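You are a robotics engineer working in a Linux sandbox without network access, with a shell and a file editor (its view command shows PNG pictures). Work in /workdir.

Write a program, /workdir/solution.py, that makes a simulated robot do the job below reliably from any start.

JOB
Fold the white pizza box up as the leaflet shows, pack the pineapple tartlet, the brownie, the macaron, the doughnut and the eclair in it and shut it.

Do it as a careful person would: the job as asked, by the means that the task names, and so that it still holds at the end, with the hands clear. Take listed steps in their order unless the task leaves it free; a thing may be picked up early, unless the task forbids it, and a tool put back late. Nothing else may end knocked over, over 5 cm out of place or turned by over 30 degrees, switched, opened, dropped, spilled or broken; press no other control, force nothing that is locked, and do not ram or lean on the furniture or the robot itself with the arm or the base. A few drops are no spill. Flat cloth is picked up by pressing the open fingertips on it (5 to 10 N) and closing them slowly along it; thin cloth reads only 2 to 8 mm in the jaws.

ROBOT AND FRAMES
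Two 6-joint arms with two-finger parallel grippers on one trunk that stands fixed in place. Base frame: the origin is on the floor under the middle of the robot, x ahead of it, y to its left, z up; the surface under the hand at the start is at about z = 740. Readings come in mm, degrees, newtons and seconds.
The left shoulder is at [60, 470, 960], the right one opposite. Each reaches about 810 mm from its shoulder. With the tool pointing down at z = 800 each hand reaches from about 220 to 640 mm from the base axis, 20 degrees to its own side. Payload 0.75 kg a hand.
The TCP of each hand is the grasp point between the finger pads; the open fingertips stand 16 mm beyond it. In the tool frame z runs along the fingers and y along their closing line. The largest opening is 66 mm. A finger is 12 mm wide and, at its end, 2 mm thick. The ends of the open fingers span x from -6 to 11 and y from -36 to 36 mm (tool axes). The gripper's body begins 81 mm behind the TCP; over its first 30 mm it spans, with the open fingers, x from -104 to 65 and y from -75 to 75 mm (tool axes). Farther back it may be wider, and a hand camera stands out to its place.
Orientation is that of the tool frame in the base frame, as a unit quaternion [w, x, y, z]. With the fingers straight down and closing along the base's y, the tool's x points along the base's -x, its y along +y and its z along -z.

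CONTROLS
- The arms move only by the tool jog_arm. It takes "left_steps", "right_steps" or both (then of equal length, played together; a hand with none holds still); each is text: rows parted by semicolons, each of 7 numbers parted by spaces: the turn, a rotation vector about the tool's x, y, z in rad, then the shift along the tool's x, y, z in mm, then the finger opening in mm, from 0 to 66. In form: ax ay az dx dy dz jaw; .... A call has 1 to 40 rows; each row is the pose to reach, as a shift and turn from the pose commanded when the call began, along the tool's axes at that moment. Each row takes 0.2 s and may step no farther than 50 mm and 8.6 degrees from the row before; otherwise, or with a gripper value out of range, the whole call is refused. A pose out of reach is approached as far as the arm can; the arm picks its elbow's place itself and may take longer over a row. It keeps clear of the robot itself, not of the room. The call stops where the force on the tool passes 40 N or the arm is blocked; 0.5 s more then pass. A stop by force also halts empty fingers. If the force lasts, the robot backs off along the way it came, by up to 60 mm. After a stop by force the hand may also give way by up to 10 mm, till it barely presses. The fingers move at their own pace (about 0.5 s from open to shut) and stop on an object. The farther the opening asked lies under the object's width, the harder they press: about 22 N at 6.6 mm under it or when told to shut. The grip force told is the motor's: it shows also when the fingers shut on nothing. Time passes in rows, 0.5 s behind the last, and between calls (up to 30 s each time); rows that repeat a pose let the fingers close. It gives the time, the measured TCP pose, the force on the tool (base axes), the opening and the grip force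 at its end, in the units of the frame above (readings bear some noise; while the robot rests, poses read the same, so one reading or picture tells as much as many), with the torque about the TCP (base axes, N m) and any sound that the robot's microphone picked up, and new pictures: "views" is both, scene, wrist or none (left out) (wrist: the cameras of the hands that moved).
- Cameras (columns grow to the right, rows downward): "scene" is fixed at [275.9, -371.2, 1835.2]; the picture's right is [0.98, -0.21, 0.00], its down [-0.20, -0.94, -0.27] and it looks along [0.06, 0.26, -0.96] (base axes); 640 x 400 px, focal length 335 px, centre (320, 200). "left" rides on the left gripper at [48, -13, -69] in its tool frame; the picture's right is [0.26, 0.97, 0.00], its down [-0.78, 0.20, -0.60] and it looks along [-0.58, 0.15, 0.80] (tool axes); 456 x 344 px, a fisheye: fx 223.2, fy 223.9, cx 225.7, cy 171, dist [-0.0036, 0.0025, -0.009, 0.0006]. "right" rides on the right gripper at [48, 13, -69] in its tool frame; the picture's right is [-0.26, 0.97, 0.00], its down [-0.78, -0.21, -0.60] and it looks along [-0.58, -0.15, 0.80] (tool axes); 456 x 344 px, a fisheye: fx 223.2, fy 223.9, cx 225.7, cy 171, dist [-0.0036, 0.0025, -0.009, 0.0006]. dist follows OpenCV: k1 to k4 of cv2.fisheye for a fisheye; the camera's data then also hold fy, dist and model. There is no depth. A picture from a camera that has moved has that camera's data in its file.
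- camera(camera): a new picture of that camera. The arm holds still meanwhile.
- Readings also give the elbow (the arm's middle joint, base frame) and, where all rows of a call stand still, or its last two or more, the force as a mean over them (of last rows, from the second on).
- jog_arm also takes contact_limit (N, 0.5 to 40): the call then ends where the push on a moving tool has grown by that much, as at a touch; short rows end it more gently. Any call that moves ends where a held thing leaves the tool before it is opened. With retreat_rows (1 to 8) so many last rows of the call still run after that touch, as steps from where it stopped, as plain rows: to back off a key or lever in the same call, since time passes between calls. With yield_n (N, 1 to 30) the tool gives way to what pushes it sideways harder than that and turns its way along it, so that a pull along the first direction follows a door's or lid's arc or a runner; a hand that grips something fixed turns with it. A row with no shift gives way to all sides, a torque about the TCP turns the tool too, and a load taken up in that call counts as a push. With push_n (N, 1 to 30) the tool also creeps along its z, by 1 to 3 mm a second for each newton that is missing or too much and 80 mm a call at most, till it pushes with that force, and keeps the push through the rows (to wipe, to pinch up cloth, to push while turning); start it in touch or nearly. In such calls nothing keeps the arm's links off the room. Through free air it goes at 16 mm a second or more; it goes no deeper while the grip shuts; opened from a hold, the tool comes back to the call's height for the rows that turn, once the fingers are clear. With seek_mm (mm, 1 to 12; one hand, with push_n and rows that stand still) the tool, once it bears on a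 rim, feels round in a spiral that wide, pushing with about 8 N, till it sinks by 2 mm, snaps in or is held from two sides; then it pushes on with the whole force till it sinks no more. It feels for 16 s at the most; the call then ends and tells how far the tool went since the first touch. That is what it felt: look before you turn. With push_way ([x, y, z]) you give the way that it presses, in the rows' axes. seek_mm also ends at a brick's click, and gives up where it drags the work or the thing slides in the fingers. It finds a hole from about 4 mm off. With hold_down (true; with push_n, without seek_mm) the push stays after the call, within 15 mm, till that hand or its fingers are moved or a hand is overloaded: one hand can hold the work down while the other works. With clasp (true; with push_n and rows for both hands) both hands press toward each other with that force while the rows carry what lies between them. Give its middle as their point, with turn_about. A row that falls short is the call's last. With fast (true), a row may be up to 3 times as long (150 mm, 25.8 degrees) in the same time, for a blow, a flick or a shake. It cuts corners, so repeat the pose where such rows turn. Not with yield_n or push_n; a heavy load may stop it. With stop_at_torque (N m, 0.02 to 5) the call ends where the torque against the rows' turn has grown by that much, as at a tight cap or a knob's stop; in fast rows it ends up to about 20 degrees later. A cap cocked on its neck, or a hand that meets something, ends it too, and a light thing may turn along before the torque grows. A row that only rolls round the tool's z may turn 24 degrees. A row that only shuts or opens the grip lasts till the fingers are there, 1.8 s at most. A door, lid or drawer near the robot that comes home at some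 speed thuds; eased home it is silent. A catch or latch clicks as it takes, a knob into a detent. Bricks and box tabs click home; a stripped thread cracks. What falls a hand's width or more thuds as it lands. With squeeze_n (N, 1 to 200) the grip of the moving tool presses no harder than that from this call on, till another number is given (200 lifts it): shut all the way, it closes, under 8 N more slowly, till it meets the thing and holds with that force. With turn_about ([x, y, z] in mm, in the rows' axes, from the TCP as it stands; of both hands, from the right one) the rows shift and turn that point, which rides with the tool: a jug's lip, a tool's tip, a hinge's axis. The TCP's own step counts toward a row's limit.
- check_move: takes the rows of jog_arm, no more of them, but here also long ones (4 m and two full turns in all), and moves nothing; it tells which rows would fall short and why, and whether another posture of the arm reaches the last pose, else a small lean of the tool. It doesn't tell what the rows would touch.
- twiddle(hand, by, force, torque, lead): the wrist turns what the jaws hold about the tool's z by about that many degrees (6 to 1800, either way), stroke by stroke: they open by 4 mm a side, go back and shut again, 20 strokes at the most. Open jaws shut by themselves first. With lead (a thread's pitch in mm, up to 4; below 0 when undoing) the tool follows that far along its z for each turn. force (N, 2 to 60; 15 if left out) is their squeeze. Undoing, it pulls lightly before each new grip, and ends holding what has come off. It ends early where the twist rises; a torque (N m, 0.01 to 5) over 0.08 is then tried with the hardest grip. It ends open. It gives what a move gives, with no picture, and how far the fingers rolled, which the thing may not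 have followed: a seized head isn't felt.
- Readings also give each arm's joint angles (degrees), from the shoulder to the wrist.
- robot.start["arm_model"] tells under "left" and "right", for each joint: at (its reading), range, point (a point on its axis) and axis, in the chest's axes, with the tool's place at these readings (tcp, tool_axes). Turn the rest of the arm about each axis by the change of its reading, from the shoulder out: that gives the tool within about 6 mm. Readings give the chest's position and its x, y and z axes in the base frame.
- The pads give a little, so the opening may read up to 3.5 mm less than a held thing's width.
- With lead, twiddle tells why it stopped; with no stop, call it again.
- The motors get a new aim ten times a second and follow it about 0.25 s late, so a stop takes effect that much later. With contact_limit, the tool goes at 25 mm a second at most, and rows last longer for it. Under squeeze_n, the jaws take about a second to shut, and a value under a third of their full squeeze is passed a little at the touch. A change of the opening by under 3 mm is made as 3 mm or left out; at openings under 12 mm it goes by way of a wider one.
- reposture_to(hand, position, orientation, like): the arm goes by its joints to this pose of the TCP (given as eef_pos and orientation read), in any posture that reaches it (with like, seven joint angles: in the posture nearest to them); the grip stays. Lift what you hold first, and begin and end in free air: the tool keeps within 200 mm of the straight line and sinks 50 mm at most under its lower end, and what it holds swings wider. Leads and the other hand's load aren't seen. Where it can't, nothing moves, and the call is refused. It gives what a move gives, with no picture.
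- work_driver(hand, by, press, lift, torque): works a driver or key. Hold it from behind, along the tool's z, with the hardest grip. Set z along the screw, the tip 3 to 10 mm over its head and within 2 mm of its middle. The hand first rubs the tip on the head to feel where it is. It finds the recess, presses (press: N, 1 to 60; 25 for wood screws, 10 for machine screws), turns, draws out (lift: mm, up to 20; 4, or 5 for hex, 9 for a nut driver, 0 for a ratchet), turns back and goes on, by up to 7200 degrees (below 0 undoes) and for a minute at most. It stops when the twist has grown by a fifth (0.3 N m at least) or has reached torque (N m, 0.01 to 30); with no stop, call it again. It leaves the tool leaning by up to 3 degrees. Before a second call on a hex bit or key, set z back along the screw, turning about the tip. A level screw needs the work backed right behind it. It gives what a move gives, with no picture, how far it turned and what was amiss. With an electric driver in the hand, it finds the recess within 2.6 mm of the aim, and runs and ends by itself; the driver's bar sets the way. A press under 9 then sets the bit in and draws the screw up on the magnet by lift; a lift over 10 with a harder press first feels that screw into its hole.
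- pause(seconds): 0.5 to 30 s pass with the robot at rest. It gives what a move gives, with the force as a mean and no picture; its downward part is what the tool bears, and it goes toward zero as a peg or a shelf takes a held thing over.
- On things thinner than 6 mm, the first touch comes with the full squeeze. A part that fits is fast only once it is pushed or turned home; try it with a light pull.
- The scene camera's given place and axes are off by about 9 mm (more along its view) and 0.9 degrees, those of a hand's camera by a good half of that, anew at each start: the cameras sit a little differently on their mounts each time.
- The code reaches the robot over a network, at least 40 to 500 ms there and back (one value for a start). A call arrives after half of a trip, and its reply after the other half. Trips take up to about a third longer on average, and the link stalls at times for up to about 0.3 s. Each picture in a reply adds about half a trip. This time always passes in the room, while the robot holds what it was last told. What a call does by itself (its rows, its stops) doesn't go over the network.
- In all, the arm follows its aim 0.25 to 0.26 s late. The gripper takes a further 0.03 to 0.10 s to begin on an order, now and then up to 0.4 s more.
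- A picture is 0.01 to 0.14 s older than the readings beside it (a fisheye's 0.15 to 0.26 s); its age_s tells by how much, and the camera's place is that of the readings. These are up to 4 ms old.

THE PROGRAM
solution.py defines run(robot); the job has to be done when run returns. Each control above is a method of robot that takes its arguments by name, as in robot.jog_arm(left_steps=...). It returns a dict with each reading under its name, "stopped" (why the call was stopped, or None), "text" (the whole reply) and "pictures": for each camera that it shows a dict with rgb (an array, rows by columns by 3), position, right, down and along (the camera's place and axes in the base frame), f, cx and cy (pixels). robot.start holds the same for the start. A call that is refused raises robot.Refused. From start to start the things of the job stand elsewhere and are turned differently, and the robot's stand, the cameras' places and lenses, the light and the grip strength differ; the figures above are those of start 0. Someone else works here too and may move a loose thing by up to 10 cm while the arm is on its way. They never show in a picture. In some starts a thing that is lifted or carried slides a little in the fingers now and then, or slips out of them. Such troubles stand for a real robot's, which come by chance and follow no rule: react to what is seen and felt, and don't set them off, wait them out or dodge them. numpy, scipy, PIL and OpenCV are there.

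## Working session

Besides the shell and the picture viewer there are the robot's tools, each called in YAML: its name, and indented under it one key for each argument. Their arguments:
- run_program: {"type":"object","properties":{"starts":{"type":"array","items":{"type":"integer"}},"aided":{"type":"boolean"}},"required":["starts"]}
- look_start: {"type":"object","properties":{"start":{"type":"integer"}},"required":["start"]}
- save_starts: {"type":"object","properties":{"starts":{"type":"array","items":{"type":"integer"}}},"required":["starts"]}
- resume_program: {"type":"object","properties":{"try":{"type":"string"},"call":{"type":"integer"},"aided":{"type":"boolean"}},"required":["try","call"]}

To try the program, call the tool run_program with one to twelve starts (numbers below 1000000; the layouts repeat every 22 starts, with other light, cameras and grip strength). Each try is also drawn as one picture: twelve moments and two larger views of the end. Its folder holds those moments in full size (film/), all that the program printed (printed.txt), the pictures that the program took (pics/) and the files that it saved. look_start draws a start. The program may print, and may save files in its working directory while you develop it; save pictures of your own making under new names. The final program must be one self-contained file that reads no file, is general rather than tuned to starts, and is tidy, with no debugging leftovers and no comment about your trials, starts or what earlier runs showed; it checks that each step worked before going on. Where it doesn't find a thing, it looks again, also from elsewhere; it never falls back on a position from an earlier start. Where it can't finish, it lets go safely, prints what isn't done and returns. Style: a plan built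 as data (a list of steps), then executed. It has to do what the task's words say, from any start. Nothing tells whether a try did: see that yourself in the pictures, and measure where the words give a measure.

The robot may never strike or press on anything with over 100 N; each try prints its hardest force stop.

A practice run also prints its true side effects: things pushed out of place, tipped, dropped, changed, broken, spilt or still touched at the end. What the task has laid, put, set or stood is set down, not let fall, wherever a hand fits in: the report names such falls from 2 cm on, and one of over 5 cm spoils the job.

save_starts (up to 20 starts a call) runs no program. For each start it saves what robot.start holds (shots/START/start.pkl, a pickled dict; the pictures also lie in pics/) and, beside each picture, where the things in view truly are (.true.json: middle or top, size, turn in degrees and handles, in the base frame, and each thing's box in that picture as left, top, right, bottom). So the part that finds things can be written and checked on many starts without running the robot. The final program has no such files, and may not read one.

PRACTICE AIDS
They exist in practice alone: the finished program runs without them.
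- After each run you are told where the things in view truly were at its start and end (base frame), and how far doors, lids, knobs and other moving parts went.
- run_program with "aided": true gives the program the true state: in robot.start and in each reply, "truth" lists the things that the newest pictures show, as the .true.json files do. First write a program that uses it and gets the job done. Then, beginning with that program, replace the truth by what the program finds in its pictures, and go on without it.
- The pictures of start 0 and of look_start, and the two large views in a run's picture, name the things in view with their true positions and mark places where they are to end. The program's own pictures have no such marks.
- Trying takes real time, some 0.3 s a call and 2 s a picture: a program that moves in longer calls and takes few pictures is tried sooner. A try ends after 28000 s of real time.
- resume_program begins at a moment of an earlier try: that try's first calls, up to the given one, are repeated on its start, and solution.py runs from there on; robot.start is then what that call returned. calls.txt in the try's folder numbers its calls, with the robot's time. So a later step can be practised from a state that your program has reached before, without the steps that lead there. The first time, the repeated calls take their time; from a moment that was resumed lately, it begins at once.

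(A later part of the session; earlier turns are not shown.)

```bash
cd /workdir && cat core/e_motion.py
```

```text
'## Moving the arms'
ROW_TIME,MOST_ROWS=.2,40
WIDEST=SHUT=66.
class Way:
    """A waypoint: at is the place of one fingertip (finger 1 or -1) or of the point between both (0).

    The hand exerts force there. The jaws are expected to stand at jaw, and are told to close further by pinch. rest
    counts rows of standing still. A free waypoint is reached by the joints, any other along a straight line.
    """
    def __init__(s,at,R,jaw=0.,finger=0,force=(0,0,0),pinch=0,speed=120.,rest=0,free=False):
        s.at,s.R,s.force=np.array(at,float),R,np.array(force,float)
        s.jaw,s.finger,s.pinch=jaw,finger,pinch
        s.speed,s.rest,s.free=speed,rest,free
    def but(s,**changes): return Way(**{**vars(s),'rest':0,'free':False,**changes})
    def plus(s,shift,**changes): return s.but(at=s.at+shift,**changes)
    def up(s,mm,**changes): return s.plus(UP*mm,**changes)
    def back(s,mm,**changes): return s.plus(-s.R[:,2]*mm,**changes)
    @property
    def tip(s):
        """From the TCP to the fingertip."""
        return s.R@[3.,s.finger*(s.jaw/2+.5),15.6]
    @property
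    def tcp(s): return s.at-s.tip
def blend(a,b,part):
    at,jaw,finger,force=(p+(q-p)*part for p,q in zip((a.at,a.jaw,a.finger,a.force),(b.at,b.jaw,b.finger,b.force)))
    return Way(at,a.R@rotmat(rotvec(a.R.T@b.R)*part),jaw,finger,force,b.pinch)
Row=namedtuple('Row','way goal aim')
class Arm:
    """One arm. A row's goal is the joint readings wanted; its aim lies so far beyond that the force results."""
    def __init__(s,rig,side):
        s.rig,s.side,s.world=rig,side,rig.world; s.read(rig.reply)
        s.command,s.trend,s.holding=s.q,np.zeros(6),None; s.slack,s.unsure=False,True
        s.row=Row(s.way_at(s.q,s.width,0),s.q,s.q)
    def read(s,reply): s.q,s.width=joint_readings(s.side,reply),reply[s.side+'_width']
    def way_at(s,q,jaw,finger,**more):
        way=Way(*s.world.tool(s.side,q),jaw,finger,**more)
        return way.plus(way.tip)
    @property
    def way(s):
        """The waypoint at which the hand was last told to be."""
        last=s.row.way
        return s.way_at(s.row.goal,last.jaw,last.finger,force=last.force,pinch=last.pinch)
    @property
    def here(s):
        """Where the hand is."""
        return s.way_at(s.q,s.width,s.row.way.finger)
    def halt(s):
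        s.row=Row(s.row.way.but(jaw=s.width,force=(0,0,0)),s.q,s.q); s.slack,s.holding=False,None
    def joints(s,way):
        """The joint readings for a waypoint, or None if it is out of reach."""
        q=s.world.readings(s.side,way.tcp,way.R)
        return q if q is not None and ((q>JOINT_RANGES[:,0])&(q<JOINT_RANGES[:,1])).all() else None
    def eased(s,way):
        """The waypoint, leaned about its fingertip as little as the arm's reach demands."""
        axis=np.cross(unit((way.at-SHOULDER[s.side])*[1,1,0]),UP)
        for lean in np.radians(np.arange(0,55,.5)):
            leaned=way.but(R=rotmat(axis*lean)@way.R,rest=way.rest,free=way.free); q=s.world.readings(s.side,leaned.tcp,leaned.R)
            if q is not None and q[2]>JOINT_RANGES[2,0]+2 and q[1]<JOINT_RANGES[1,1]-1: return leaned
        return way
    def leg(s,start,end,count):
        """So many rows from the row start to the waypoint end."""
        rows,last=[],s.joints(end)
        for part in np.arange(1,count+1)/count:
            way=blend(start.way,end,part)
            q=None if last is None else start.goal+(last-start.goal)*part if end.free else s.joints(way)
            if q is None: raise Trouble(f'the {s.side} hand cannot reach {end.at.round()}')
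            wrench=np.r_[way.force,np.cross(way.tip,way.force)]/1000
            rows.append(Row(way,q,q+jacobian(s.side,q).T@wrench/JOINT_STIFFNESS))
        return rows
    def rows_needed(s,start,end):
        a=start.way
        count=max(length(end.at-a.at)/end.speed/ROW_TIME,length(end.force-a.force)/2,abs(end.jaw-a.jaw)/25,1)
        while True:
            count=int(np.ceil(count)); poses=[forward(s.side,row.goal) for row in [start]+s.leg(start,end,count)]
            stride=max(max(length(p-q)/26,turn_between(A,B)/6.6) for (p,A),(q,B) in zip(poses,poses[1:]))
            if stride<=1: return count
            count*=stride
    def text(s,rows):
        """The rows as jog_arm takes them, with the joints' sag and friction made up for."""
        origin,axes=tcp,R=forward(s.side,s.command); lines=[]
        for row in rows:
            step=row.aim-s.row.aim; s.trend,s.row=np.where(np.abs(step)>.02,np.sign(step),s.trend),row
            sag,trail=joint_play(s.side,row.goal); wanted=row.aim-sag+trail*s.trend; far,turned=forward(s.side,wanted)
            s.command=s.command+(wanted-s.command)/max(length(far-tcp)/48,turn_between(R,turned)/8.3,1)
            tcp,R=forward(s.side,s.command); jaw=np.clip(row.way.jaw-row.way.pinch,0,WIDEST)
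            lines.append(' '.join(f'{x:.5f}' for x in (*rotvec(axes.T@R),*(tcp-origin)@axes,jaw)))
        return '; '.join(lines)
    def sync(s):
        """Makes the commanded pose a known one."""
        command=s.q-joint_play(s.side,s.q)[0]; tcp,R=forward(s.side,command); x,y,z,w=Rotation.from_matrix(R).as_quat().tolist()
        s.halt(); s.rig.take(s.rig.robot.reposture_to(hand=s.side,position=tcp.tolist(),orientation=[w,x,y,z])); s.command,s.unsure=command,False
    def go(s,*ways,**options): return s.rig.move({s.side:ways},**options)
    def clearance(s,way,solids,most):
        return gap(finger_solids(way)+palm_solids(way),solids,most)
    def route(s,goal):
        """Waypoints up, across and down to the goal, clear of the box on the way across."""
        start,goal=s.way.but(force=(0,0,0),pinch=0),s.eased(goal); box=box_solids(s.world.pose,s.world.angles)
        for height in TABLE+np.array([72,100,130,165,200,240,280]):
            first,last=(s.eased(w.up(max(0,height-min(w.tcp[2]+w.but(finger=k).tip[2] for k in (-1,1))))) for w in (start,goal))
            last=last.but(force=(0,0,0),speed=160.,free=True); rows=s.leg(Row(first,s.joints(first) if s.joints(first) is not None else s.q,None),last,9)
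            if all(s.clearance(s.way_at(row.goal,row.way.jaw,0),box,12)>=12 for row in rows): break
        return [first,last,goal.but(rest=goal.rest)]
    def travel(s,goal):
        """Goes to a waypoint in free air, and makes sure of the commanded pose there if a stop has blurred it."""
        s.go(*s.route(goal))
        if s.unsure: s.sync(); s.go(goal.up(8),goal)
FOLDING_PLACE,PACKING_PLACE=np.array([412.,-88,0]),np.array([415.,12,0])
LOOKOUTS={'left':((-20,215,135),aimed(-90,5)),'right':((0,-280,135),aimed(90,5))}
Hold=namedtuple('Hold','side at R force')
class Rig:
    """The robot with what it knows. place is where the box is being worked on; slips counts them for each flap."""
    def __init__(s,robot):
        s.robot,s.reply,s.world=robot,robot.start,World(robot.start); s.place=FOLDING_PLACE
        s.clicks,s.slips,s.stock=0,Counter(),Stock(s)
        s.arms={side:Arm(s,side) for side in HANDS}; s.left,s.right=s.arms.values()
    def take(s,reply):
        s.reply=reply; s.clicks+=sum(line.count('click') for line in reply['text'].splitlines() if 'heard' in line)
        for arm in s.arms.values(): arm.read(reply)
    @property
    def axes(s): return rz(s.world.pose[2])
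    def at(s,u,v,z,pose=None):
        """A point of the box's frame in the base frame."""
        x,y,turn=s.world.pose if pose is None else pose
        return rz(turn)@[u,v,z]+[x,y,TABLE]
    def local(s,point): return (point-s.at(0,0,0))@s.axes
    def way(s,at,R,*more,**named):
        """A waypoint given in the box's frame."""
        return Way(s.at(*at),s.axes@R,*more,**named)
    def rows(s,paths):
        """The rows of the hands for their waypoints, which they reach together."""
        rows={side:[s.arms[side].row._replace(way=s.arms[side].way)] for side in paths}
        for ways in zip(*paths.values()):
            ends={side:s.arms[side].eased(way) for side,way in zip(paths,ways)}
            count=max(s.arms[side].rows_needed(rows[side][-1],end) for side,end in ends.items())
            for side,end in ends.items():
                rows[side]+=s.arms[side].leg(rows[side][-1],end,count); rows[side]+=rows[side][-1:]*max(way.rest for way in ways)
        return {side:them[1:] for side,them in rows.items()}
    def move(s,paths,slips=6,**options):
        """Moves the hands along their waypoints, going on so many times when card slips off a finger."""
        rows=s.rows(paths); total,done=max(map(len,rows.values())),0
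        while done<total:
            for side,arm in s.arms.items():
                if arm.slack: rows.setdefault(side,[arm.row]*total)
                arm.slack=False
            steps={side+'_steps':s.arms[side].text(them[done:done+MOST_ROWS]) for side,them in rows.items()}
            s.take(s.robot.jog_arm(views='none',**steps,**options)); stopped=s.reply['stopped']
            if not stopped and 'out of reach' not in s.reply['text']:
                done+=MOST_ROWS
                continue
            for side,arm in s.arms.items():
                if stopped or side in rows: arm.command=arm.q-.45*joint_play(side,arm.q)[0]; arm.slack=arm.unsure=True
            if not (slips and stopped and 'left the tool' in stopped):
                for side in paths: s.arms[side].halt()
                raise Stopped(stopped or 'a row fell short')
            slips-=1; done+=int(re.search(r'row (\d+)',stopped)[1])-1
    def shot(s,camera):
        picture=Picture(s.robot.camera(camera=camera)['pictures'][camera])
        return Shot(camera,picture,s.arms[camera].q if camera in HANDS else None)
    def look(s,*cameras,otherwise=()):
        """Looks how the box stands, and makes sure that it has not been moved."""
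        before=s.world.pose.copy(); s.world.loosen(2,.6); s.world.otherwise=[*s.world.otherwise,*otherwise]
        if not s.world.find([s.shot(camera) for camera in cameras]): raise Trouble('the box is not to be seen')
        if length(s.world.pose[:2]-before[:2])>20 or abs(s.world.pose[2]-before[2])>8: raise Trouble('the box has moved')
    def release(s,arm):
        """Ends a hold, or any other force of the hand."""
        arm.holding=None
        if arm.way.force.any(): arm.go(arm.way.but(force=(0,0,0)))
    def park(s,*arms):
        """Takes the hands to their lookouts, high enough to be clear of the box."""
        for arm in arms:
            at,R=LOOKOUTS[arm.side]; way=Way(s.at(*at,s.place),R,WIDEST); box=box_solids(s.world.pose,s.world.angles)
            while arm.clearance(way,box,20)<20: way=way.up(20)
            s.release(arm)
            if length(arm.way.at-way.at)>5: arm.travel(way)
    def hold(s,hold):
        """Presses the box down with one hand, the other being out of the way."""
        arm=s.arms[hold.side]
        if arm.holding is not hold:
            s.park(s.left if arm is s.right else s.right); s.release(arm)
            arm.travel(s.way(hold.at,hold.R,WIDEST).up(70)); s.look(*HANDS); spot=s.way(hold.at,hold.R)
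            arm.go(spot.up(70),spot.up(8),spot.but(speed=40),spot.but(force=-UP*hold.force)); arm.holding=hold
    def survey(s):
        """Finds the box anew from both lookouts and the scene camera."""
        s.park(s.left,s.right); s.world.loosen(6,2)
        return s.world.find([s.shot(camera) for camera in (*HANDS,'scene')])
    def let_go(s):
        """Backs both hands out of wherever they are."""
        for arm in s.arms.values():
            s.release(arm); way=arm.here.but(jaw=min(WIDEST,arm.width+min(14,arm.way.pinch)))
            arm.go(way.but(rest=2),way.back(55),squeeze_n=200)
```

```bash
cd /workdir && cat core/f_folding.py
```

```text
'## Finding and placing the box'
VIEWPOINTS=[{'left':Way((342,90,850),aimed(-50,25),66),'right':Way((342,-360,850),aimed(40,10),66)},
            {'left':Way((442,60,830),aimed(-60,30,80),40),'right':Way((452,-270,830),aimed(60,25,-80),40)},
            {'left':Way((352,30,820),aimed(-40,10,-30),66),'right':Way((352,-290,820),aimed(50,5,20),66)}]
def find_box(rig):
    """Finds the flat blank, and learns the errors of both arms by looking at it from several places."""
    world,sightings,mounted=rig.world,0,set(); world.expect_pose([*WORK_MIDDLE,0],20,5)
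    for arm in rig.arms.values(): arm.sync()
    for ways in (None,*VIEWPOINTS):
        if ways: rig.move({side:[way.but(free=True,rest=2)] for side,way in ways.items()})
        shots=[rig.shot(side) for side in HANDS]
        mounted|={shot.camera for shot in shots if world.see_fingers(shot,rig.arms[shot.camera].width)}
        sightings+=bool(world.find(shots) if sightings else world.search(shots[not ways:]+[rig.shot('scene')],160,50))
    if sightings<3: raise Trouble('the box is not to be seen')
    if len(mounted)<2: raise Trouble('the fingers are not to be seen')
def slide_flat(rig):
    """Drags the blank to its place with the fingertips of both hands."""
    def pressing(side,pose,**more):
        point=rig.at(*spots[side],CARD,pose); out=point-SHOULDER[side]
        return Way(point,aimed(bearing(out),np.clip((length(out[:2])-470)/5,0,42)),14,**more)
    def dragging(side):
        pull=unit(pressing(side,rig.place).at-pressing(side,start).at)*5-8*UP
        return [pressing(side,start+(rig.place-start)*part,force=pull,speed=50) for part in np.linspace(.1,1,10)]
    spots={'left':(0,135 if rig.world.angles['front']<10 else 40),'right':(0,-200)}
    for side,arm in rig.arms.items():
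        rig.release(arm); arm.travel(pressing(side,rig.world.pose).up(72,jaw=WIDEST))
    rig.look(*HANDS); start=rig.world.pose.copy()
    rig.move({side:[pressing(side,start).up(20),pressing(side,start,speed=40),pressing(side,start,force=-8*UP,rest=1)] for side in HANDS})
    rig.world.expect_pose(rig.place,12,3); rig.move({side:dragging(side) for side in HANDS})
    rig.move({side:[arm.here,arm.here.up(72,jaw=WIDEST,rest=2)] for side,arm in rig.arms.items()})
ASTRIDE_FRONT=ry(-12)@aimed(-90,0,-90)
def slide_formed(rig):
    """Takes the box to its place by its front wall."""
    arm,grip=rig.left,(0,103.2,17); rig.park(rig.right); rig.release(arm)
    arm.travel(rig.way(grip,ASTRIDE_FRONT,WIDEST).up(70)); rig.look(*HANDS); way=rig.way(grip,ASTRIDE_FRONT,32)
    arm.go(way.up(50),way.but(speed=60)); arm.go(way.but(jaw=10,pinch=SHUT,rest=4),squeeze_n=15)
    rig.world.expect_pose(rig.place,6,3); way=rig.way(grip,ASTRIDE_FRONT,32)
    arm.go(way.but(jaw=10,pinch=SHUT,speed=70,rest=1)); arm.go(way.but(rest=2),way.up(50),way.up(70,jaw=WIDEST,rest=2),squeeze_n=200)
def bring_to(rig,place):
    """Sees to it that the box stands at the place."""
    rig.place=place
    for _ in range(4):
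        if length(rig.world.pose[:2]-place[:2])<9 and abs(rig.world.pose[2]-place[2])<4: return
        (slide_flat if place is FOLDING_PLACE else slide_formed)(rig)
        if not rig.world.find([rig.shot(side) for side in HANDS]): raise Trouble('the box is not to be seen')
    raise Trouble('the box does not come to its place')
def look_at_box(rig):
    """Takes both hands away and looks how the box stands."""
    if not rig.survey(): raise Trouble('the box is not to be seen')
def on_panel(rig,name,spot,**angles):
    """A point of a panel, in the box's frame, were the hinges at these angles."""
    R,shift=frames(rig.world.pose,{**rig.world.angles,**angles})[name]
    return rig.local(R@spot+shift)
def touching(rig,arm,name,angles,spot,R,jaw=0.,finger=0,off=0.,push=0.,force=(0,0,0),**more):
    """The waypoint that lays a fingertip on a spot of a panel's outer face, were the hinges at these angles."""
    axes,shift=frames(rig.world.pose,{**rig.world.angles,**angles})[name]; inward=axes[:,2]
    way=Way(axes@[*spot,0]+shift,rig.axes@R,jaw,finger,force+inward*push,**more)
    way.R=arm.eased(way.plus(-inward*(off+8))).R
    points=np.vstack([solid.points@A.T+at for solid,A,at in finger_solids(way,(finger,) if finger else (1,-1))])
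    points=(points-shift)@axes; way.at-=inward*(CARD/2+off+points[outside(name,points)<1,2].max())
    return way
'## Folding flaps that lie flat'
BASE_BY_LEFT=Hold('left',(0,84,CARD+1),aimed(-75,28,-90),15)
BASE_BY_RIGHT=Hold('right',(0,-42,CARD+1),aimed(90,23,90),19)
BACK_BY_LEFT=Hold('left',(0,-125,CARD+1),ry(-10)@aimed(-90,35,-90),18)
class Flap:
    """A flap, and how a hand works on it: at which station of its crease, and turned how.

    Lengths go outward from the crease and up from the table. most_lean is how far the hand can lean back there.
    """
    def __init__(s,name,side,station,heading,height,roll,tilt=0,most_lean=50):
        s.name,s.side,s.station,s.heading=name,side,station,heading
        s.height,s.roll,s.tilt,s.most_lean=height,roll,tilt,most_lean; s.inner=-np.sign(roll)
        s.pull,s.down=(8,18) if heading else (5,23)
    def way(s,rig,out,up,lean,jaw,finger,inward=0.,down=0.,**more):
        A=rig.axes@rz(s.heading)
        return Way(rig.at(*s.station,up)+A[:,0]*out,A@ry(-lean)@rx(s.tilt)@aimed(0,0,s.roll),jaw,finger,A@[-inward,0,-down],**more)
    def over(s,rig):
        angle=rig.world.angles[s.name]
        return s.way(rig,-8,CARD+max(25,10+s.height*sin(angle)),-3,WIDEST,s.inner,rest=2)
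    def approach(s,rig):
        rig.arms[s.side].travel(s.over(rig)); rig.look(s.side)
    def stroke(s,rig):
        """Pins the card down with one fingertip, nips the edge with the other and leans back. Tells if it held.

        A flat flap rises by friction alone, so after each slip the hand pins and nips it harder.
        """
        def pinning(lean,jaw,inward=0.,down=s.down,**more): return s.way(rig,-9,CARD+1.8*max(0,sin(lean)),lean,jaw,s.inner,inward,down,**more)
        def leaning(leans):
            jaw=np.clip(arm.width-1,span-10,span)
            return [pinning(lean,jaw,s.pull,s.down+6*effort*min(1,(lean-first)/6),pinch=jaw-slack) for lean in leans]
        arm,angle=rig.arms[s.side],max(0,rig.world.angles[s.name]); span=9+s.height*cos(angle); wide,slack=min(WIDEST,span+12),span-21
        first,last,effort=(bearing([span,-CARD-.5]),min(s.most_lean,31),min(3,rig.slips[s.name])) if angle<8 else (0,s.most_lean,0)
        arm.go(pinning(first,wide,down=0).up(5),pinning(first,wide,down=0,speed=25),pinning(first,span+4,down=5,rest=1),pinning(first,span+4,down=18))
        arm.go(pinning(first,span-1,4,pinch=20,rest=4),squeeze_n=9); rig.slips[s.name]+=1
        rig.world.expect(12,**{s.name:max(angle,sprung(last+angle+6))}); rig.world.loosen(5,1.5)
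        if arm.width>span-18:
            arm.go(*leaning(first+np.array([.4,.8,1.4,2.2,3.6,6])))
            arm.go(*leaning(np.linspace(first+6,last,12)),squeeze_n=9+4*effort)
        else: last=5
        held=arm.width>span-14; rig.slips[s.name]-=held
        arm.go(pinning(last,min(WIDEST,arm.width+20),down=14),pinning(last*.6,wide,down=8),pinning(5,wide,down=0).up(4),s.over(rig),squeeze_n=200)
        return held
    def behind(s,rig,angle,push=0.,down=0.,off=0.,**more):
        """The outer finger behind the flap at this angle: its pad on the edge at first, later its tip on the face."""
        edge=np.array([s.height*cos(angle)+CARD/2*sin(angle),s.height*sin(angle)+CARD/2*(1-cos(angle))])
        slope=max(81.4,angle); deep=min(13,(edge[1]-1)/sin(slope)) if angle<90 else np.interp(angle,[165,175],[13,7])
        out,up=edge[0]-deep*cos(slope)+off,edge[1]-deep*sin(slope)+.8
        return s.way(rig,out,up,-3,45,-s.inner,push*sin(angle),down-push*cos(angle),**more)
    def push_over(s,rig,top):
        """Lifts the flap by strokes until a finger fits behind it, and pushes it over to the angle top."""
        arm=rig.arms[s.side]; s.approach(rig)
        for _ in range(7):
            if rig.world.angles[s.name]<28: s.stroke(rig); rig.look(s.side)
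        if rig.world.angles[s.name]<28: raise Trouble('the flap does not rise')
        start=min(rig.world.angles[s.name],95); rig.world.expect(25,**{s.name:65}); rig.world.loosen(3,1)
        rising=[s.behind(rig,angle,min(3,(angle-start)*.3),speed=60) for angle in np.linspace(start,100,9)]
        sinking=[s.behind(rig,angle,3,speed=60) for angle in np.arange(115,top-5,15)]
        arm.go(s.behind(rig,start,off=9).up(25),s.behind(rig,start,off=9,speed=60),*rising,*sinking,s.behind(rig,top,3,6*(top>170),speed=40,rest=5))
def fold_wall(rig,flap):
    """Bends a side wall so far over, against its own ears, that it stays upright."""
    def resting(wall,ear): return {flap.name:wall,'frontEar'+flap.name[-1]:ear,'backEar'+flap.name[-1]:ear}
    arm,world=rig.arms[flap.side],rig.world; bring_to(rig,FOLDING_PLACE); rig.hold(BASE_BY_LEFT); flap.push_over(rig,138)
    world.expect(14,**resting(80,-25))
    for force in (0,13,18,22,22,22,24,24):
        if force: arm.go(flap.behind(rig,bent+1,force*.5,force*.55,rest=8))
        u,_,z=rig.local(arm.here.at); bent=bearing([abs(u)-HALF_WIDTH,z-CARD/2])+1.5
        if bent>157: break
    inside=flap.way(rig,flap.height*.28,flap.height*.72,-3,45,flap.inner,speed=60)
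    clear=flap.way(rig,-6,flap.height*.75,-3,45,flap.inner)
    arm.go(*[flap.behind(rig,angle) for angle in np.linspace(bent,85,6)],inside,clear,clear.up(40,jaw=WIDEST,rest=2))
    world.expect(6,**resting(82,-37)); rig.look(*HANDS,otherwise=[resting(68,-8)])
    if world.angles[flap.name]<76: raise Trouble('the wall springs back too far')
def fold_lid_flap(rig,flap,top):
    """Bends a wing or the lip of the lid over to the angle top, from which it springs back to where it is wanted."""
    bring_to(rig,PACKING_PLACE); rig.hold(BACK_BY_LEFT); flap.push_over(rig,top); rest=sprung(top-3)
    clear=flap.behind(rig,rest-8,off=3)
    rig.arms[flap.side].go(*[flap.behind(rig,angle) for angle in np.linspace(top,rest,5)[1:]],clear,clear.up(40,rest=2))
    rig.world.expect(5,**{flap.name:rest}); rig.look(flap.side,otherwise=[{flap.name:35}])
'## Folding the ears and the front wall'
class Corner:
    """A corner of the box, and the hand that works astride of its side wall and ear, tilted along the wall."""
    def __init__(s,ear,tilt=28):
        s.ear,s.wall,s.tilt=ear,PANELS[ear].parent,tilt; s.across,s.along=np.sign(PANELS[ear].pivot[:2]).astype(int)
        s.side,s.hold=('left',BASE_BY_RIGHT) if s.along>0 else ('right',BASE_BY_LEFT); s.outer=s.across*s.along
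    def axes(s,inward=0.): return ry(-s.across*inward)@aimed(-s.along*90,s.tilt)
def lean_wall(rig,corner,goal):
    """Pushes a side wall to the angle goal. Within the play of its crease, from 83 to 93 degrees, it stays so."""
    def astride(angle,face=0,**more):
        u=corner.across*(HALF_WIDTH+38*cos(angle)+face*CARD/2)
        return rig.way((u,corner.along*50,CARD/2+38*sin(angle)),corner.axes(),40,face*corner.outer,**more)
    arm,start,rest=rig.arms[corner.side],rig.world.angles[corner.wall],np.clip(goal,83,92)
    bring_to(rig,FOLDING_PLACE); rig.hold(corner.hold); arm.travel(astride(start).up(38))
    arm.go(astride(start),astride(goal,np.sign(goal-rest),speed=50,rest=2),astride(rest),astride(rest).up(45,rest=2))
    rig.world.expect(3,**{corner.wall:rest}); rig.look(arm.side)
def fold_ear(rig,corner):
    """Pushes an ear round with one finger, low down and far out, so that its wall does not lean in and jam it."""
    def behind(angle,**more):
        height,reach=np.interp(angle,[-30,10,60,130],[20,13,12,20]),np.interp(angle,[60,130],[46,42])
        spot=(corner.across*(HALF_WIDTH+height),corner.along*(103.3+reach))
        angles={corner.ear:angle,corner.wall:upright+np.interp(angle,[100,150],[0,-3])}
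        R=corner.axes(np.interp(angle,[-30,0,60,130],[1,-4,-4,18]))
        return touching(rig,arm,corner.ear,angles,spot,R,np.interp(angle,[60,120],[60,14]),corner.outer,**more)
    arm,world,top=rig.arms[corner.side],rig.world,168.
    if world.angles[corner.wall]>88 and world.angles[corner.ear]<45: lean_wall(rig,corner,68)
    bring_to(rig,FOLDING_PLACE); rig.hold(corner.hold); upright=np.clip(world.angles[corner.wall],80,92)
    arm.travel(behind(min(world.angles[corner.ear],88),off=12).up(60,rest=2)); rig.look(arm.side)
    start,rest=min(world.angles[corner.ear],88),sprung(top)-3; first=behind(start,off=12,speed=80)
    pushing=[behind(angle,push=1.5,speed=60) for angle in np.linspace(start,top,13)]
    leaving=[behind(angle,off=off) for angle,off in zip(np.linspace(top,rest,5)[1:],(0,2,5,10))]
    world.expect(35,**{corner.ear:40}); world.expect(5,**{corner.wall:upright})
    arm.go(first.up(50),first,*pushing,pushing[-1].but(rest=4)); arm.go(*leaving,leaving[-1].up(60,jaw=50,rest=2))
    world.expect(5,**{corner.ear:90}); rig.look(arm.side,otherwise=[{corner.ear:angle} for angle in (-40,10,55)])
INNER_WALL=Flap('inner','left',(22,INNER_CREASE),90,48.7,90,-14,30)
def raise_front(rig):
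    """Lifts the edge of the inner wall, gets a finger under it and takes the whole front up by it."""
    def under(angle,curl=1.,**more):
        angles=dict(front=angle,top=min(9,.6*angle)*curl,inner=lifted+min(22-lifted,angle)*curl)
        spot=(0,INNER_END-np.interp(angle,[0,8,28],[2.6,4.6,22]))
        return touching(rig,arm,'inner',angles,spot,aimed(-90,35,-90),34,1,**more)
    arm,world,lifted=rig.left,rig.world,5.5; bring_to(rig,FOLDING_PLACE); rig.hold(BASE_BY_RIGHT); INNER_WALL.approach(rig)
    if not any(INNER_WALL.stroke(rig) for _ in range(4)): raise Trouble('the edge of the inner wall slips away')
    world.expect(2,inner=lifted,top=1); rig.look('left')
    arm.go(*arm.route(under(0,off=3).back(22)),under(0,off=3,force=-1.5*UP,speed=40)); world.expect(20,front=30)
    arm.go(*[under(angle,push=1,speed=60) for angle in np.linspace(0,88,17)])
    arm.go(under(75,.7),under(60,.4,off=2),under(45,0,off=5),under(42,0,off=5).back(40,rest=2))
    world.expect(5,front=42); world.expect(3,top=2,inner=8); rig.look('left',otherwise=[dict(front=0)])
def roll_front(rig):
    """Stands the front wall up between the fingers and rolls the inner wall over the ears."""
    def astride(front,roll,off,push=0.,**more):
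        angles=dict(front=front,top=roll/2,inner=roll/2); height=np.interp(roll,[60,90,135],[35,30,25])
        span=on_panel(rig,'inner',(0,199,-CARD/2),**angles)-on_panel(rig,'front',(0,HALF_DEPTH+height,-CARD/2-off),**angles)
        R=ry(-np.interp(roll,[90,150],[0,12]))@aimed(-90,np.clip(bearing([-span[1],span[2]]),6,50),-90)
        return touching(rig,arm,'inner',angles,(0,199),R,min(52,length(span)-2),-1,push=push,**{'speed':40,**more})
    arm,world=rig.left,rig.world; front,roll=world.angles['front'],world.angles['top']+world.angles['inner']
    path=[(55,20,8),(70,28,8),(85,36,8),(88,60,5,1),(88,80,4,2),(88,100,3,4),(89,120,2,6),(89,140,1,6)]
    ready=astride(front,roll,10); world.expect(15,front=60,top=25,inner=25)
    arm.go(*arm.route(ready.plus(rig.axes@[0,45,30])),ready.plus(rig.axes@[0,25,0]),ready.but(speed=60))
    arm.go(*[astride(max(front,a),max(roll,b),*rest) for a,b,*rest in path])
TUCKED,SPRUNG_OUT=dict(front=90,top=87,inner=92),dict(front=51,top=55,inner=55)
def tuck_front(rig):
    """Rolls the inner wall down and rocks it in a pinch: up to ease its tabs over the base, down to push them home."""
    def outer(v,z,jaw,tilt,**more): return rig.way((0,v,z),ry(-12)@aimed(-90,tilt,-90),jaw,1,**more)
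    arm,world=rig.left,rig.world; bring_to(rig,FOLDING_PLACE); rig.hold(BASE_BY_RIGHT)
    if world.angles['top']+world.angles['inner']<140: roll_front(rig)
    else: arm.go(*arm.route(outer(114,60,44,3)))
    world.expect(4,**SPRUNG_OUT); world.otherwise=[TUCKED,dict(front=55,top=35,inner=35)]
    arm.go(outer(111,23,40,3,speed=40),outer(111,12,44,4,force=-2*UP,speed=40,rest=1))
    arm.go(*[outer(109,12,jaw,tilt,force=-2*UP,rest=1) for jaw,tilt in ((32,4),(22,0),(17,-5))])
    for _ in range(8):
        if rig.clicks<2: arm.go(*[outer(108.5,12,10,tilt,pinch=SHUT,rest=2) for tilt in (-6,7,-6)],outer(110,12,20,-6,rest=1))
    clear=outer(118,17,30,0); arm.go(clear,clear.up(55))
    if rig.clicks>=2:
        world.expect(2,**TUCKED); world.otherwise=[]; seat=rig.way((0,101.5,RIM),aimed(-90,10,-90))
        arm.go(seat.up(15),seat.but(speed=40),seat.but(force=-14*UP,rest=1),seat,seat.up(20))
    rig.park(arm); rig.look(*HANDS)
    if rig.clicks<2: raise Trouble('the tabs have not clicked home')
    world.expect(1,**{name:91 for name in HINGES if name.startswith(('side','frontEar'))})
'## The lid'
MIDDLE_BY_LEFT=Hold('left',(0,35,CARD+1),aimed(-90,15,-90),18)
RIM_BY_LEFT=Hold('left',(0,103,RIM),aimed(-90,22,-90),15)
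def lift_lid(rig):
    """Swings the lid up by a wing, so far that it stays off the table."""
    def on_wing(back,lid,jaw=3,pinch=SHUT,**more):
        point=on_panel(rig,'wingN',(-LID_HALF_WIDTH-26,-290,0),back=back,lid=lid,wingN=101)
        return rig.way(point,rx(-.43*(back+lid))@ry(8-back/10)@aimed(180,0,-90),jaw,pinch=pinch,**more)
    arm,world=rig.right,rig.world; bring_to(rig,PACKING_PLACE); rig.hold(MIDDLE_BY_LEFT); start=max(0,world.angles['back'])
    arm.travel(on_wing(start,0,WIDEST,0).up(45,rest=2)); rig.look('right')
    arm.go(on_wing(start,0,46,0,speed=50)); arm.go(on_wing(start,0,rest=6),squeeze_n=12); world.expect(7,back=8)
    if arm.width<.5: raise Trouble('the wing is not between the fingers')
    arm.go(*[on_wing(back,back*.2) for back in np.linspace(start+5,67,8)],slips=0)
    arm.go(*[on_wing(back,back*.1) for back in (50,35,20)],slips=0); clear=on_wing(20,0,40,0,rest=2)
    arm.go(clear,clear.back(50,rest=2),squeeze_n=200); world.expect(5,back=14); world.expect(3,lid=0)
    rig.park(arm); rig.look(*HANDS,otherwise=[dict(back=0)])
def behind_lid(rig,back,lid,near=False,**more):
    """The right fingertips on the lid's outside: the nearer to its hinge, the farther it has come."""
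    spot=(0,LID_END+(178 if near else np.interp(back+lid,[5,30,45,105,155],[5,12,14,60,130])))
    return touching(rig,rig.right,'lid',dict(back=back,lid=lid),spot,aimed(90,60 if near else 48,90),**more)
def push_lid(rig,path,near=False):
    """Gets behind the lid with the right hand, and pushes it through those angles of the path that lie ahead."""
    back,lid=rig.world.angles['back'],rig.world.angles['lid']; ready=behind_lid(rig,back,lid,near,off=min(9,back/3))
    rig.right.go(*rig.right.route(ready.plus(rig.axes@[0,-55,10])),ready.but(speed=50))
    rig.world.expect(15,back=max(back,35)); rig.world.expect(4+path[-1][1]/3,lid=max(lid,path[-1][1]/2))
    rig.right.go(ready,*[behind_lid(rig,max(a,back),max(b,lid),near) for a,b in path if a>back+3 or b>lid+3])
BACK_WALL_UP=((20,2),(35,4),(45,6),(60,8),(75,11),(91,15))
def raise_back(rig):
    """Pushes the back wall upright by the lid, and lets both down to where they rest."""
    bring_to(rig,PACKING_PLACE); rig.hold(MIDDLE_BY_LEFT); push_lid(rig,BACK_WALL_UP); clear=behind_lid(rig,22,2,off=6)
    rig.right.go(*[behind_lid(rig,back,4) for back in (75,60,45,33)],clear,clear.plus(rig.axes@[0,-55,10]))
    rig.world.expect(4,back=24); rig.world.expect(3,lid=4); rig.park(rig.right); rig.look(*HANDS,otherwise=[dict(back=10,lid=0)])
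def astride_lip(rig,lid,lip,back=87,push=0.,**more):
    """One fingertip on the lid and the other on its lip."""
    spots=(('lid',28),('lip',np.interp(lid,[82,87],[-21,-12])))
    upper,lower=(on_panel(rig,name,(0,LID_END+v,-CARD/2),back=back,lid=lid,lip=lip) for name,v in spots); span=upper-lower
    return rig.way(upper,aimed(-90,bearing([-span[1],span[2]]),-90),length(span),-1,rig.axes@[0,-push,0],**more)
LID_RESTS=[dict(back=back,lid=lid,lip=lip) for back,lid,lip in ((24,4,70),(35,17,70),(47,31,70),(37,48,65),(52,52,65),(52,52,40),(70,58,65),(84,66,70),(86,82,88),(89,92,87))]
def swing_lid_over(rig):
    """The right hand brings the lid over the box. A lid that is bent already is pushed near its hinge at first."""
    left,lid,front=rig.left,rig.world.angles['lid'],rig.way((0,111.5,35),aimed(-90,50,-90),speed=40)
    if lid<35: rig.hold(RIM_BY_LEFT)
    else: left.travel(front.plus(rig.axes@[0,45,20],speed=120)); left.go(front)
    rig.world.otherwise=LID_RESTS; push_lid(rig,BACK_WALL_UP+((92,25),(92,35)),lid>=35)
    if lid>=35: rig.right.go(behind_lid(rig,91,lid+4,speed=50))
    rig.release(left); left.go(left.way.plus(rig.axes@[0,25,15]),rig.way((0,170,150),aimed(-90,20,-90),45))
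    rig.right.go(*[behind_lid(rig,91,max(lid+4,angle),speed=60) for angle in (45,55,62)])
    if length(rig.right.here.at-rig.right.way.at)>20: raise Trouble('the lid is caught on a wall')
    return max(lid+4,62)
def shut_lid(rig):
    """The left hand takes the lid over and tucks its lip in, while the right one keeps the box from sliding back."""
    left,right,world=rig.left,rig.right,rig.world
    if world.angles['back']+world.angles['lid']<115: bring_to(rig,PACKING_PLACE)
    lip=min(world.angles['lip']-18,66); lid=min(swing_lid_over(rig),80)
    ready=astride_lip(rig,lid-2,lip,90); stop=rig.way((0,-111.5,38),aimed(90,48,90),speed=30,rest=2)
    left.go(ready.plus(rig.axes@[0,25,35]),ready.up(10),ready.but(speed=50),astride_lip(rig,max(lid,68),lip,speed=50))
    right.go(right.way.back(14),stop.plus(rig.axes@[0,-10,70],speed=120),stop.plus(rig.axes@[0,-22,10],speed=120),stop)
    path=((68,70,0),(69,95,2),(70,112,3),(72,124,3),(78,124,3),(82,124,3),(85,114,3),(87,104,2))
    left.go(*[astride_lip(rig,max(lid,a),b,push=push,speed=40) for a,b,push in path])
    opened=left.way.but(jaw=46,force=(0,0,0),R=rig.axes@aimed(-90,10,-90)); pressing=rig.way((0,68,RIM),aimed(-90,3,-90),46,-1,speed=40)
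    left.go(opened,pressing,pressing.but(force=-6*UP,rest=3))
    left.go(pressing,pressing.up(30),pressing.plus(rig.axes@[0,60,110],speed=120)); right.go(stop.plus(rig.axes@[0,-40,0],speed=120))
    world.expect(2,**LID_RESTS[-1])
    look_at_box(rig)
```

```bash
cd /workdir && cat build.py | head -70; ls; cat hooks.py 2>/dev/null; cat lg.py ed.py; cat core/h_plan.py | head -45
```

```text
"""python build.py [MODE(dev|fix[+p]) [resume=060_start3:57] [stop=WORDS] [fails=N]] : core/*.py -> solution.py, formatted; dev appends the logging hooks."""
import ast,sys,glob,io,tokenize,re
WIDTH=120
class Selfish(ast.NodeTransformer):
    def visit_ClassDef(s,node):
        for f in node.body:
            if isinstance(f,ast.FunctionDef) and f.args.args and f.args.args[0].arg=='s':
                for n in ast.walk(f):
                    if isinstance(n,ast.Name) and n.id=='s': n.id='self'
                    if isinstance(n,ast.arg) and n.arg=='s': n.arg='self'
        return node
def tokens(text):
    return [t for t in tokenize.generate_tokens(io.StringIO(text).readline) if t.string.strip()]
def wrap(line):
    """Breaks one logical line inside its brackets, as shallowly as will do."""
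    if len(line)<=WIDTH: return [line]
    indent=len(line)-len(line.lstrip()); text=line.strip()
    try: T=tokens(text+(' pass' if text.endswith(':') else ''))
    except Exception: return [line]
    T=[t for t in T if t.start[1]<len(text)]; breaks=[]; stack=[]; infor=[]; fs=0
    for i,t in enumerate(T):
        if t.type==tokenize.FSTRING_START: fs+=1
        if t.type==tokenize.FSTRING_END: fs-=1; continue
        if fs: continue
        if t.type==tokenize.OP and t.string in '([{': stack.append(t.end[1]); infor.append(False); breaks.append((t.end[1],len(stack),None,6,tuple(stack)))
        elif t.type==tokenize.OP and t.string in ')]}': stack.pop(); infor.pop()
        elif stack and t.string=='for': breaks.append((t.start[1],len(stack),stack[-1],0,tuple(stack))); infor[-1]=True
        elif stack and t.string=='in': infor[-1]=False
        elif stack and t.string==',' and not infor[-1]: breaks.append((T[i+1].start[1],len(stack),stack[-1],1,tuple(stack)))
        elif stack and t.string in ('if','else','and','or'): breaks.append((t.start[1],len(stack),stack[-1],2,tuple(stack)))
        elif stack and t.string in '+-*@&|' and text[t.start[1]-1]==' ' and text[t.end[1]]==' ': breaks.append((t.start[1],len(stack),stack[-1],5,tuple(stack)))
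    best={}
    def solve(start,col,cols):
        key=(start,col,tuple(sorted(cols.items())))
        if key in best: return best[key]
        if col+len(text)-start<=WIDTH: r=(0,[' '*col+text[start:]])
        else:
            r=(1e9,[' '*col+text[start:]])
            options=[b for b in breaks if start<b[0] and col+len(text[start:b[0]].rstrip())<=WIDTH]
            for pos,depth,opener,cost,st in sorted(options,key=lambda b:(b[1]*4+b[3],-b[0]))[:6]:
                c={o:cols[o] if o<=start else col+o-start for o in st}
                if opener is None: c[st[-1]]=max([indent]+[v for o,v in cols.items() if o in st])+4
                k,rest=solve(pos,c[st[-1]],c); k+=10+depth*4+cost+(WIDTH-col-pos+start)/200
                if k<r[0]: r=(k,[' '*col+text[start:pos].rstrip()]+rest)
        best[key]=r; return r
    return solve(0,indent,{})[1]
def table(node):
    v=node.value; head=ast.unparse(node.targets[0])+' = '
    if isinstance(v,ast.Dict): items=[f'{ast.unparse(k)}: {ast.unparse(x)}' for k,x in zip(v.keys,v.values)]; b='{}'
    else: items=[ast.unparse(x) for x in v.elts]; b='[]'
    return [head+b[0]]+['    '+i+',' for i in items]+[b[1]]
def pretty(source):
    tree=Selfish().visit(ast.parse(source)); out=[]; was=None
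    for i,node in enumerate(tree.body):
        kind='def' if isinstance(node,(ast.FunctionDef,ast.ClassDef)) else 'import' if isinstance(node,(ast.Import,ast.ImportFrom)) else 'line'
        if isinstance(node,ast.Expr) and isinstance(node.value,ast.Constant):
            if i==0: out+=['"""'+node.value.value+'"""']; continue
            kind='head'; lines=[('# ---- '+node.value.value[3:]+' ').ljust(WIDTH,'-')]
        else:
            lines=ast.unparse(node).split('\n')
            if isinstance(node,ast.Assign) and isinstance(node.value,(ast.List,ast.Dict)) and len(lines[0])>WIDTH: lines=table(node)
        if was=='head': out+=['']*(1+(kind=='def'))
        elif kind in ('def','head') or was=='def': out+=['','']
        elif lines[0]=='import cv2': out+=['']
        doc=False; nested=None
        for l in lines:
            ind=len(l)-len(l.lstrip())
            if nested is not None and l.strip() and not doc and ind<=nested:
                if out[-1]: out+=['']
                nested=None
build.py
build.sh
core
dev.py
dry.py
ed.py
hooks.py
inject.py
keep_core_079
keep_solution_079.py
lab.py
lg.py
pics
plab.py
runs
shots
sk.sh
solution.py
src
start0
stk.sh
v
import pickle,traceback,time as _time,os
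np.set_printoptions(precision=1,suppress=True,linewidth=200)
TN={'right side':'sideN','left side':'sideF','right front ear':'frontEarN','left front ear':'frontEarF','right back ear':'backEarN','left back ear':'backEarF','front wall':'front','wall top':'top','inner wall':'inner','back wall':'back','right lid wing':'wingN','left lid wing':'wingF','lid flap':'lip'}
class D: n=0; truth={}; things={}; shown={}; rig=None; skip=[]; done=[]; raw={}; gauge=np.array([4.,-2,0]); t=0; note=''
def true_state(o):
    T=o.get('truth') or []; out={}; D.fresh=[]
    if isinstance(T,dict): T=T['things']
    for t in T:
        n=t['name'].replace('white pizza box','').strip()
        if n=='': out['pose']=np.array([*t['centre'][:2],t['yaw']%360-180]); out['tilt']=t.get('tilt')
        elif 'now' in t: out[TN.get(n,n)]=t['now']
        else: D.things[n]=t; D.fresh.append(n)
    return out
def ints(v): return ','.join('%d'%round(x) for x in v)
def log(*a):
    with open('log.txt','a') as f: print(*a,file=f)
class Counted:
    def __init__(s,robot): s.robot=robot
    def __getattr__(s,k):
        v=getattr(s.robot,k)
        if k in ('start','Refused'): return v
        def call(**kw):
            o=v(**kw); D.n+=1; D.truth=true_state(o); D.t=o.get('t',D.t); D.kw=kw
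            if k=='camera': D.raw[kw['camera']]=dict(o['pictures'][kw['camera']])
            return o
        return call
def where():
    f=[x for x in traceback.extract_stack() if x.filename.endswith('solution.py') and x.lineno<CORE_LINES and x.name not in ('move','go','travel','take','run','attempt','<genexpr>')]
    return '%s:%d'%(f[-1].name,f[-1].lineno) if f else ''
def changes():
    T=D.truth; out=[]
    if 'pose' in T and (np.abs(T['pose']-D.shown.get('pose',0)).max()>.5 or T['tilt']): out.append('P'+ints(T['pose'])+(' TILT%s'%T['tilt'] if T['tilt'] else '')); D.shown['pose']=T['pose']
    for k in HINGES:
        if k in T and abs(T[k]-D.shown.get(k,0))>1.5: out.append('%s=%.0f'%(k,T[k])); D.shown[k]=T[k]
    return out
_take=Rig.take
def take(s,o):
    _take(s,o); out=['#%d t%.0f'%(D.n,D.t),where()]
    for k,a in s.arms.items():
        if k+'_steps' in D.kw:
            h,g=a.here,a.way; out.append(f"|{k[0]} {ints(s.local(h.at))} off {ints(s.axes.T@(h.at-g.at))} w{a.width:.0f}/{g.jaw:.0f} F {ints(o[k+'_ft_force'])}")
    log(*out,*changes(),*[l[:170] for l in o['text'].split('\n') if 'heard' in l or 'out of reach' in l],*(['STOP',o['stopped'][:110]] if o['stopped'] else []))
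Rig.take=take
def correct(W):
    T=D.truth
    if 'pose' in T:
        p=T['pose']+D.gauge
        if length((p-W.pose)[:2])>9 or abs(p[2]-W.pose[2])>3: log('   CORRECT pose',W.pose,p); W.expect_pose(p,3,1)
    for k,v in T.items():
        if k in HINGES and abs(v-W.angles[k])>9: log('   CORRECT',k,round(W.angles[k]),v); W.expect(3.,**{k:v})
_find=World.find
def find(W,shots):
    otherwise=W.otherwise
    pickle.dump(dict(x=W.x,P=W.P,mounts=W.mounts,shots=[(s.camera,D.raw[s.camera],s.q) for s in shots],truth=D.truth,known=dict(D.shown),otherwise=otherwise,where=where()),open(f'see{D.n}.pkl','wb'))
    t0=_time.process_time(); f=_find(W,shots); T=D.truth; sp=np.sqrt(np.diag(W.P))[W.BOX[3:]]
    bad=[f'{k}={v:.0f}~{s:.0f}({T[k]:.0f})' for (k,v),s in zip(W.angles.items(),sp) if k in T and abs(v-T[k])>3]
    log('  see',D.n,'+'.join(s.camera[0] for s in shots),f and '%d %.2f m%.0f'%(len(f.marks['kind']),f.share,f.merit),W.pose,'err',W.pose-T['pose'] if 'pose' in T else '?',*bad,'%.1fs'%(_time.process_time()-t0))
    if f and 'pose' in T and 'find_box' in where(): D.gauge=(W.pose-T['pose'])*[1,1,0]
    if 'fix' in MODE and 'find_box' not in where(): correct(W); return f or True
    return f
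World.find=find
_glance=Stock.glance; _sightings=sightings
def sightings(picture,plan,pastry):
    out=list(_sightings(picture,plan,pastry)); D.sight[pastry]=out; D.pic=picture; return out
def glance(s):
    D.sight={}; known=s.stands; t0=_time.process_time(); seen=_glance(s); out=[]
    pickle.dump(dict(raw=D.raw['left'],eye=D.pic.eye,R=D.pic.R,things={k:D.things[k] for k in D.fresh},gauge=D.gauge,known={p.name:tuple(v) for p,v in known.items()},where=where()),open(f'gl{D.n}.pkl','wb'))
    for p in PASTRIES:
        t=D.things.get(p.name); T=None if t is None else np.array(t['centre'][:2])+D.gauge[:2]
        if p in seen:
            l,st=[x for x in D.sight[p] if x[1].foot is seen[p]][0]
            out.append(f'{p.name[:3]} {l:.2f} '+(ints(seen[p][:2]) if T is None else 'e'+ints(seen[p][:2]-T)+(f" {wrapped(st.turn-t['yaw']-90,p.symmetry):.0f}d" if p.symmetry else '')+(f" tilt{t['tilt']}" if t.get('tilt') else ''))+(' in' if p in s.packed else ''))
        elif D.sight[p] and max(x[0] for x in D.sight[p])>p.least-.2: out.append(f'({p.name[:3]} {max(x[0] for x in D.sight[p]):.2f})')
    log('  glance',D.n,where(),' | '.join(out))
    return seen
Stock.glance=glance
_attempt=attempt
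ARM=('command','trend','slack','holding')
def state(rig):
    holds={id(v):k for k,v in globals().items() if isinstance(v,Hold)}
    arms={k:dict(command=a.command,trend=a.trend,slack=a.slack,unsure=a.unsure,holding=holds.get(id(a.holding)),row=(vars(a.row.way),a.row.goal,a.row.aim),q=a.q,width=a.width) for k,a in rig.arms.items()}
    return dict(x=rig.world.x,P=rig.world.P,mounts=rig.world.mounts,arms=arms,packing=rig.place is PACKING_PLACE,clicks=rig.clicks,stands={p.name:tuple(v) for p,v in rig.stock.stands.items()},done=list(D.done),gauge=D.gauge,things=D.things,shown=D.shown)
def attempt(rig,step):
    if step.what in D.skip: D.skip.remove(step.what); D.done.append(step.what); return True
    if STOP and STOP in step.what: raise SystemExit
    D.done=[w for w in D.done if w!=step.what]
    pickle.dump(state(rig),open(f'st{D.n}.pkl','wb')); log('== STEP',step.what,'at call',D.n); ok=_attempt(rig,step)
    if ok: D.done.append(step.what)
    else: log('== FAILED',step.what); D.fails=getattr(D,'fails',0)+1
    if D.fails>=MOST_FAILS if not ok else False: raise SystemExit
    return ok
_print=print
def print(*a,**k):
    if 'file' not in k: log('PRINT',*a); _print('#%d'%D.n,*[str(x)[:150] for x in a])
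    else: _print(*a,**k)
def restored(robot,path):
    d=pickle.load(open(path,'rb')); start=robot.start; real=World.__init__
    def init(s,_): real(s,pickle.load(open('/workdir/shots/0/start.pkl','rb'))); s.x,s.P,s.mounts=d['x'],d['P'],d['mounts']
    World.__init__=init; _init=Rig.__init__
    class Started(Counted): start=property(lambda s:{**start,**{k+n:v for k,a in d['arms'].items() for n,v in (('_joint angles',list(np.insert(a['q'],2,0))),('_eef_pos',list(forward(k,a['q'])[0])),('_width',a['width']))}})
    def rig_init(s,r):
        _init(s,r); s.place=PACKING_PLACE if d['packing'] else FOLDING_PLACE; s.clicks=d['clicks']; [s.stock.note(p,Stand(*d['stands'][p.name])) for p in PASTRIES if p.name in d['stands']]
        for k,v in d['arms'].items():
            a=s.arms[k]; a.command,a.trend,a.slack=v['command'],v['trend'],v['slack']; a.unsure=v.get('unsure',False); a.holding=globals().get(v['holding']); a.row=Row(Way(**v['row'][0]),*v['row'][1:])
    Rig.__init__=rig_init; D.skip=list(d['done']); D.gauge=d['gauge']; D.things=d['things']; D.shown=d['shown']
    return Started(robot)
_run=run
def run(robot):
    true_state(robot.start)
    if RESUME: D.n=int(RESUME[1]); robot=restored(robot,f'/workdir/runs/{RESUME[0]}/st{RESUME[1]}.pkl')
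    else: robot=Counted(robot)
    try: _run(robot)
    except SystemExit: pass
    _print('end t%.0f'%D.t,'cpu%.0f'%_time.process_time(),len(D.done),'steps')
START=int(os.getcwd().split('start')[-1]) if 'start' in os.getcwd() else -1
INJECT={}
exec(open('/workdir/inject.py').read())
import sys,re,glob
run,st,a,b=sys.argv[1:5]; on=False
for l in open(f'/workdir/runs/{int(run):03d}_start{st}/log.txt'):
    m=re.match(r'#(\d+)|  see (\d+)',l)
    if m: on=int(a)<=int(m[1] or m[2])<=int(b)
    if on and not l.startswith('PRINT'): print(re.sub(r'STOP stopped in (row \d+ \(\w+).*?(\d+ N|left the tool).*',r'STOP \1 \2',l.rstrip())[:200])
def sub(p,*pairs):
    p=p if '/' in p or p.endswith('.py') else __import__('glob').glob(f'/workdir/core/{p}_*.py')[0]; t=open(p).read()
    for a,b in pairs:
        assert t.count(a)>=1,a; t=t.replace(a,b)
    open(p,'w').write(t)
def between(p,first,last,new):
    p=p if '/' in p or p.endswith('.py') else __import__('glob').glob(f'/workdir/core/{p}_*.py')[0]; t=open(p).read(); a=t.index(first); b=t.index(last,a) if last else len(t)
    open(p,'w').write(t[:a]+new+t[b:])
'## The plan'
class Step(NamedTuple):
    """act(rig, *arguments) does the step and check(rig) tells if it holds. Up to a final step, none is done again."""
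    what:str
    act:Callable
    arguments:tuple
    check:Callable
    final:bool=False
def bent(**least): return lambda rig:all(rig.world.angles[name]>angle for name,angle in least.items())
def packed(*pastries): return lambda rig:all(pastry in rig.stock.packed for pastry in pastries)
WALL_F=Flap('sideF','right',(HALF_WIDTH,-60),0,51.2,-90,10)
WALL_N=Flap('sideN','right',(-HALF_WIDTH,-60),180,51.2,-90,-10)
WING_N=Flap('wingN','right',(-LID_HALF_WIDTH,-235),180,43.8,-90)
WING_F=Flap('wingF','right',(LID_HALF_WIDTH,-295),0,43.8,-90,most_lean=45)
LIP=Flap('lip','right',(0,LID_END),-90,43.7,-90)
BACK_N,BACK_F,FRONT_N,FRONT_F=Corner('backEarN'),Corner('backEarF'),Corner('frontEarN'),Corner('frontEarF',35)
PLAN=[Step('find the box',find_box,(),bent()),
      Step('fold up the far side wall',fold_wall,(WALL_F,),bent(sideF=65)),
      Step('fold up the near side wall',fold_wall,(WALL_N,),bent(sideN=65)),
      Step('fold in the near back ear',fold_ear,(BACK_N,),bent(backEarN=72)),
      Step('fold in the far back ear',fold_ear,(BACK_F,),bent(backEarF=72)),
      Step('fold in the near front ear',fold_ear,(FRONT_N,),bent(frontEarN=72)),
      Step('straighten the near side wall',lean_wall,(FRONT_N,96),bent(sideN=78)),
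      Step('fold in the far front ear',fold_ear,(FRONT_F,),bent(frontEarF=72)),
      Step('straighten the far side wall',lean_wall,(FRONT_F,96),bent(sideF=78)),
      Step('fold up the front wall',raise_front,(),bent(front=25)),
      Step('roll the inner wall over until its tabs click',tuck_front,(),bent(front=80,top=65,inner=75),final=True),
      Step('fold the near wing of the lid',fold_lid_flap,(WING_N,176),bent(wingN=89.5)),
      Step('fold the far wing of the lid',fold_lid_flap,(WING_F,176),bent(wingF=89.5)),
      Step('fold the lip of the lid',fold_lid_flap,(LIP,138),bent(lip=52)),
      Step('look over the flaps',look_at_box,(),bent()),
      Step('lift the lid off the table',lift_lid,(),bent(back=6)),
      Step('fold up the back wall with the lid',raise_back,(),bent(back=16),final=True),
      Step('find the pastries',find_pastries,PASTRIES,bent()),
      *[Step(f'pack the {pastry.name}',pack,(pastry,),packed(pastry)) for pastry in PASTRIES],
      Step('look over the packed box',look_over,(),packed(*PASTRIES)),
      Step('shut the lid',shut_lid,(),bent(back=82,lid=84))]
MOST_TRIES=5
def recover(rig):
    """Lets go, and looks at everything anew from the lookouts."""
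    for _ in range(3):
        try:
            rig.let_go()
            if rig.survey(): return
        except (Trouble,rig.robot.Refused): continue
```

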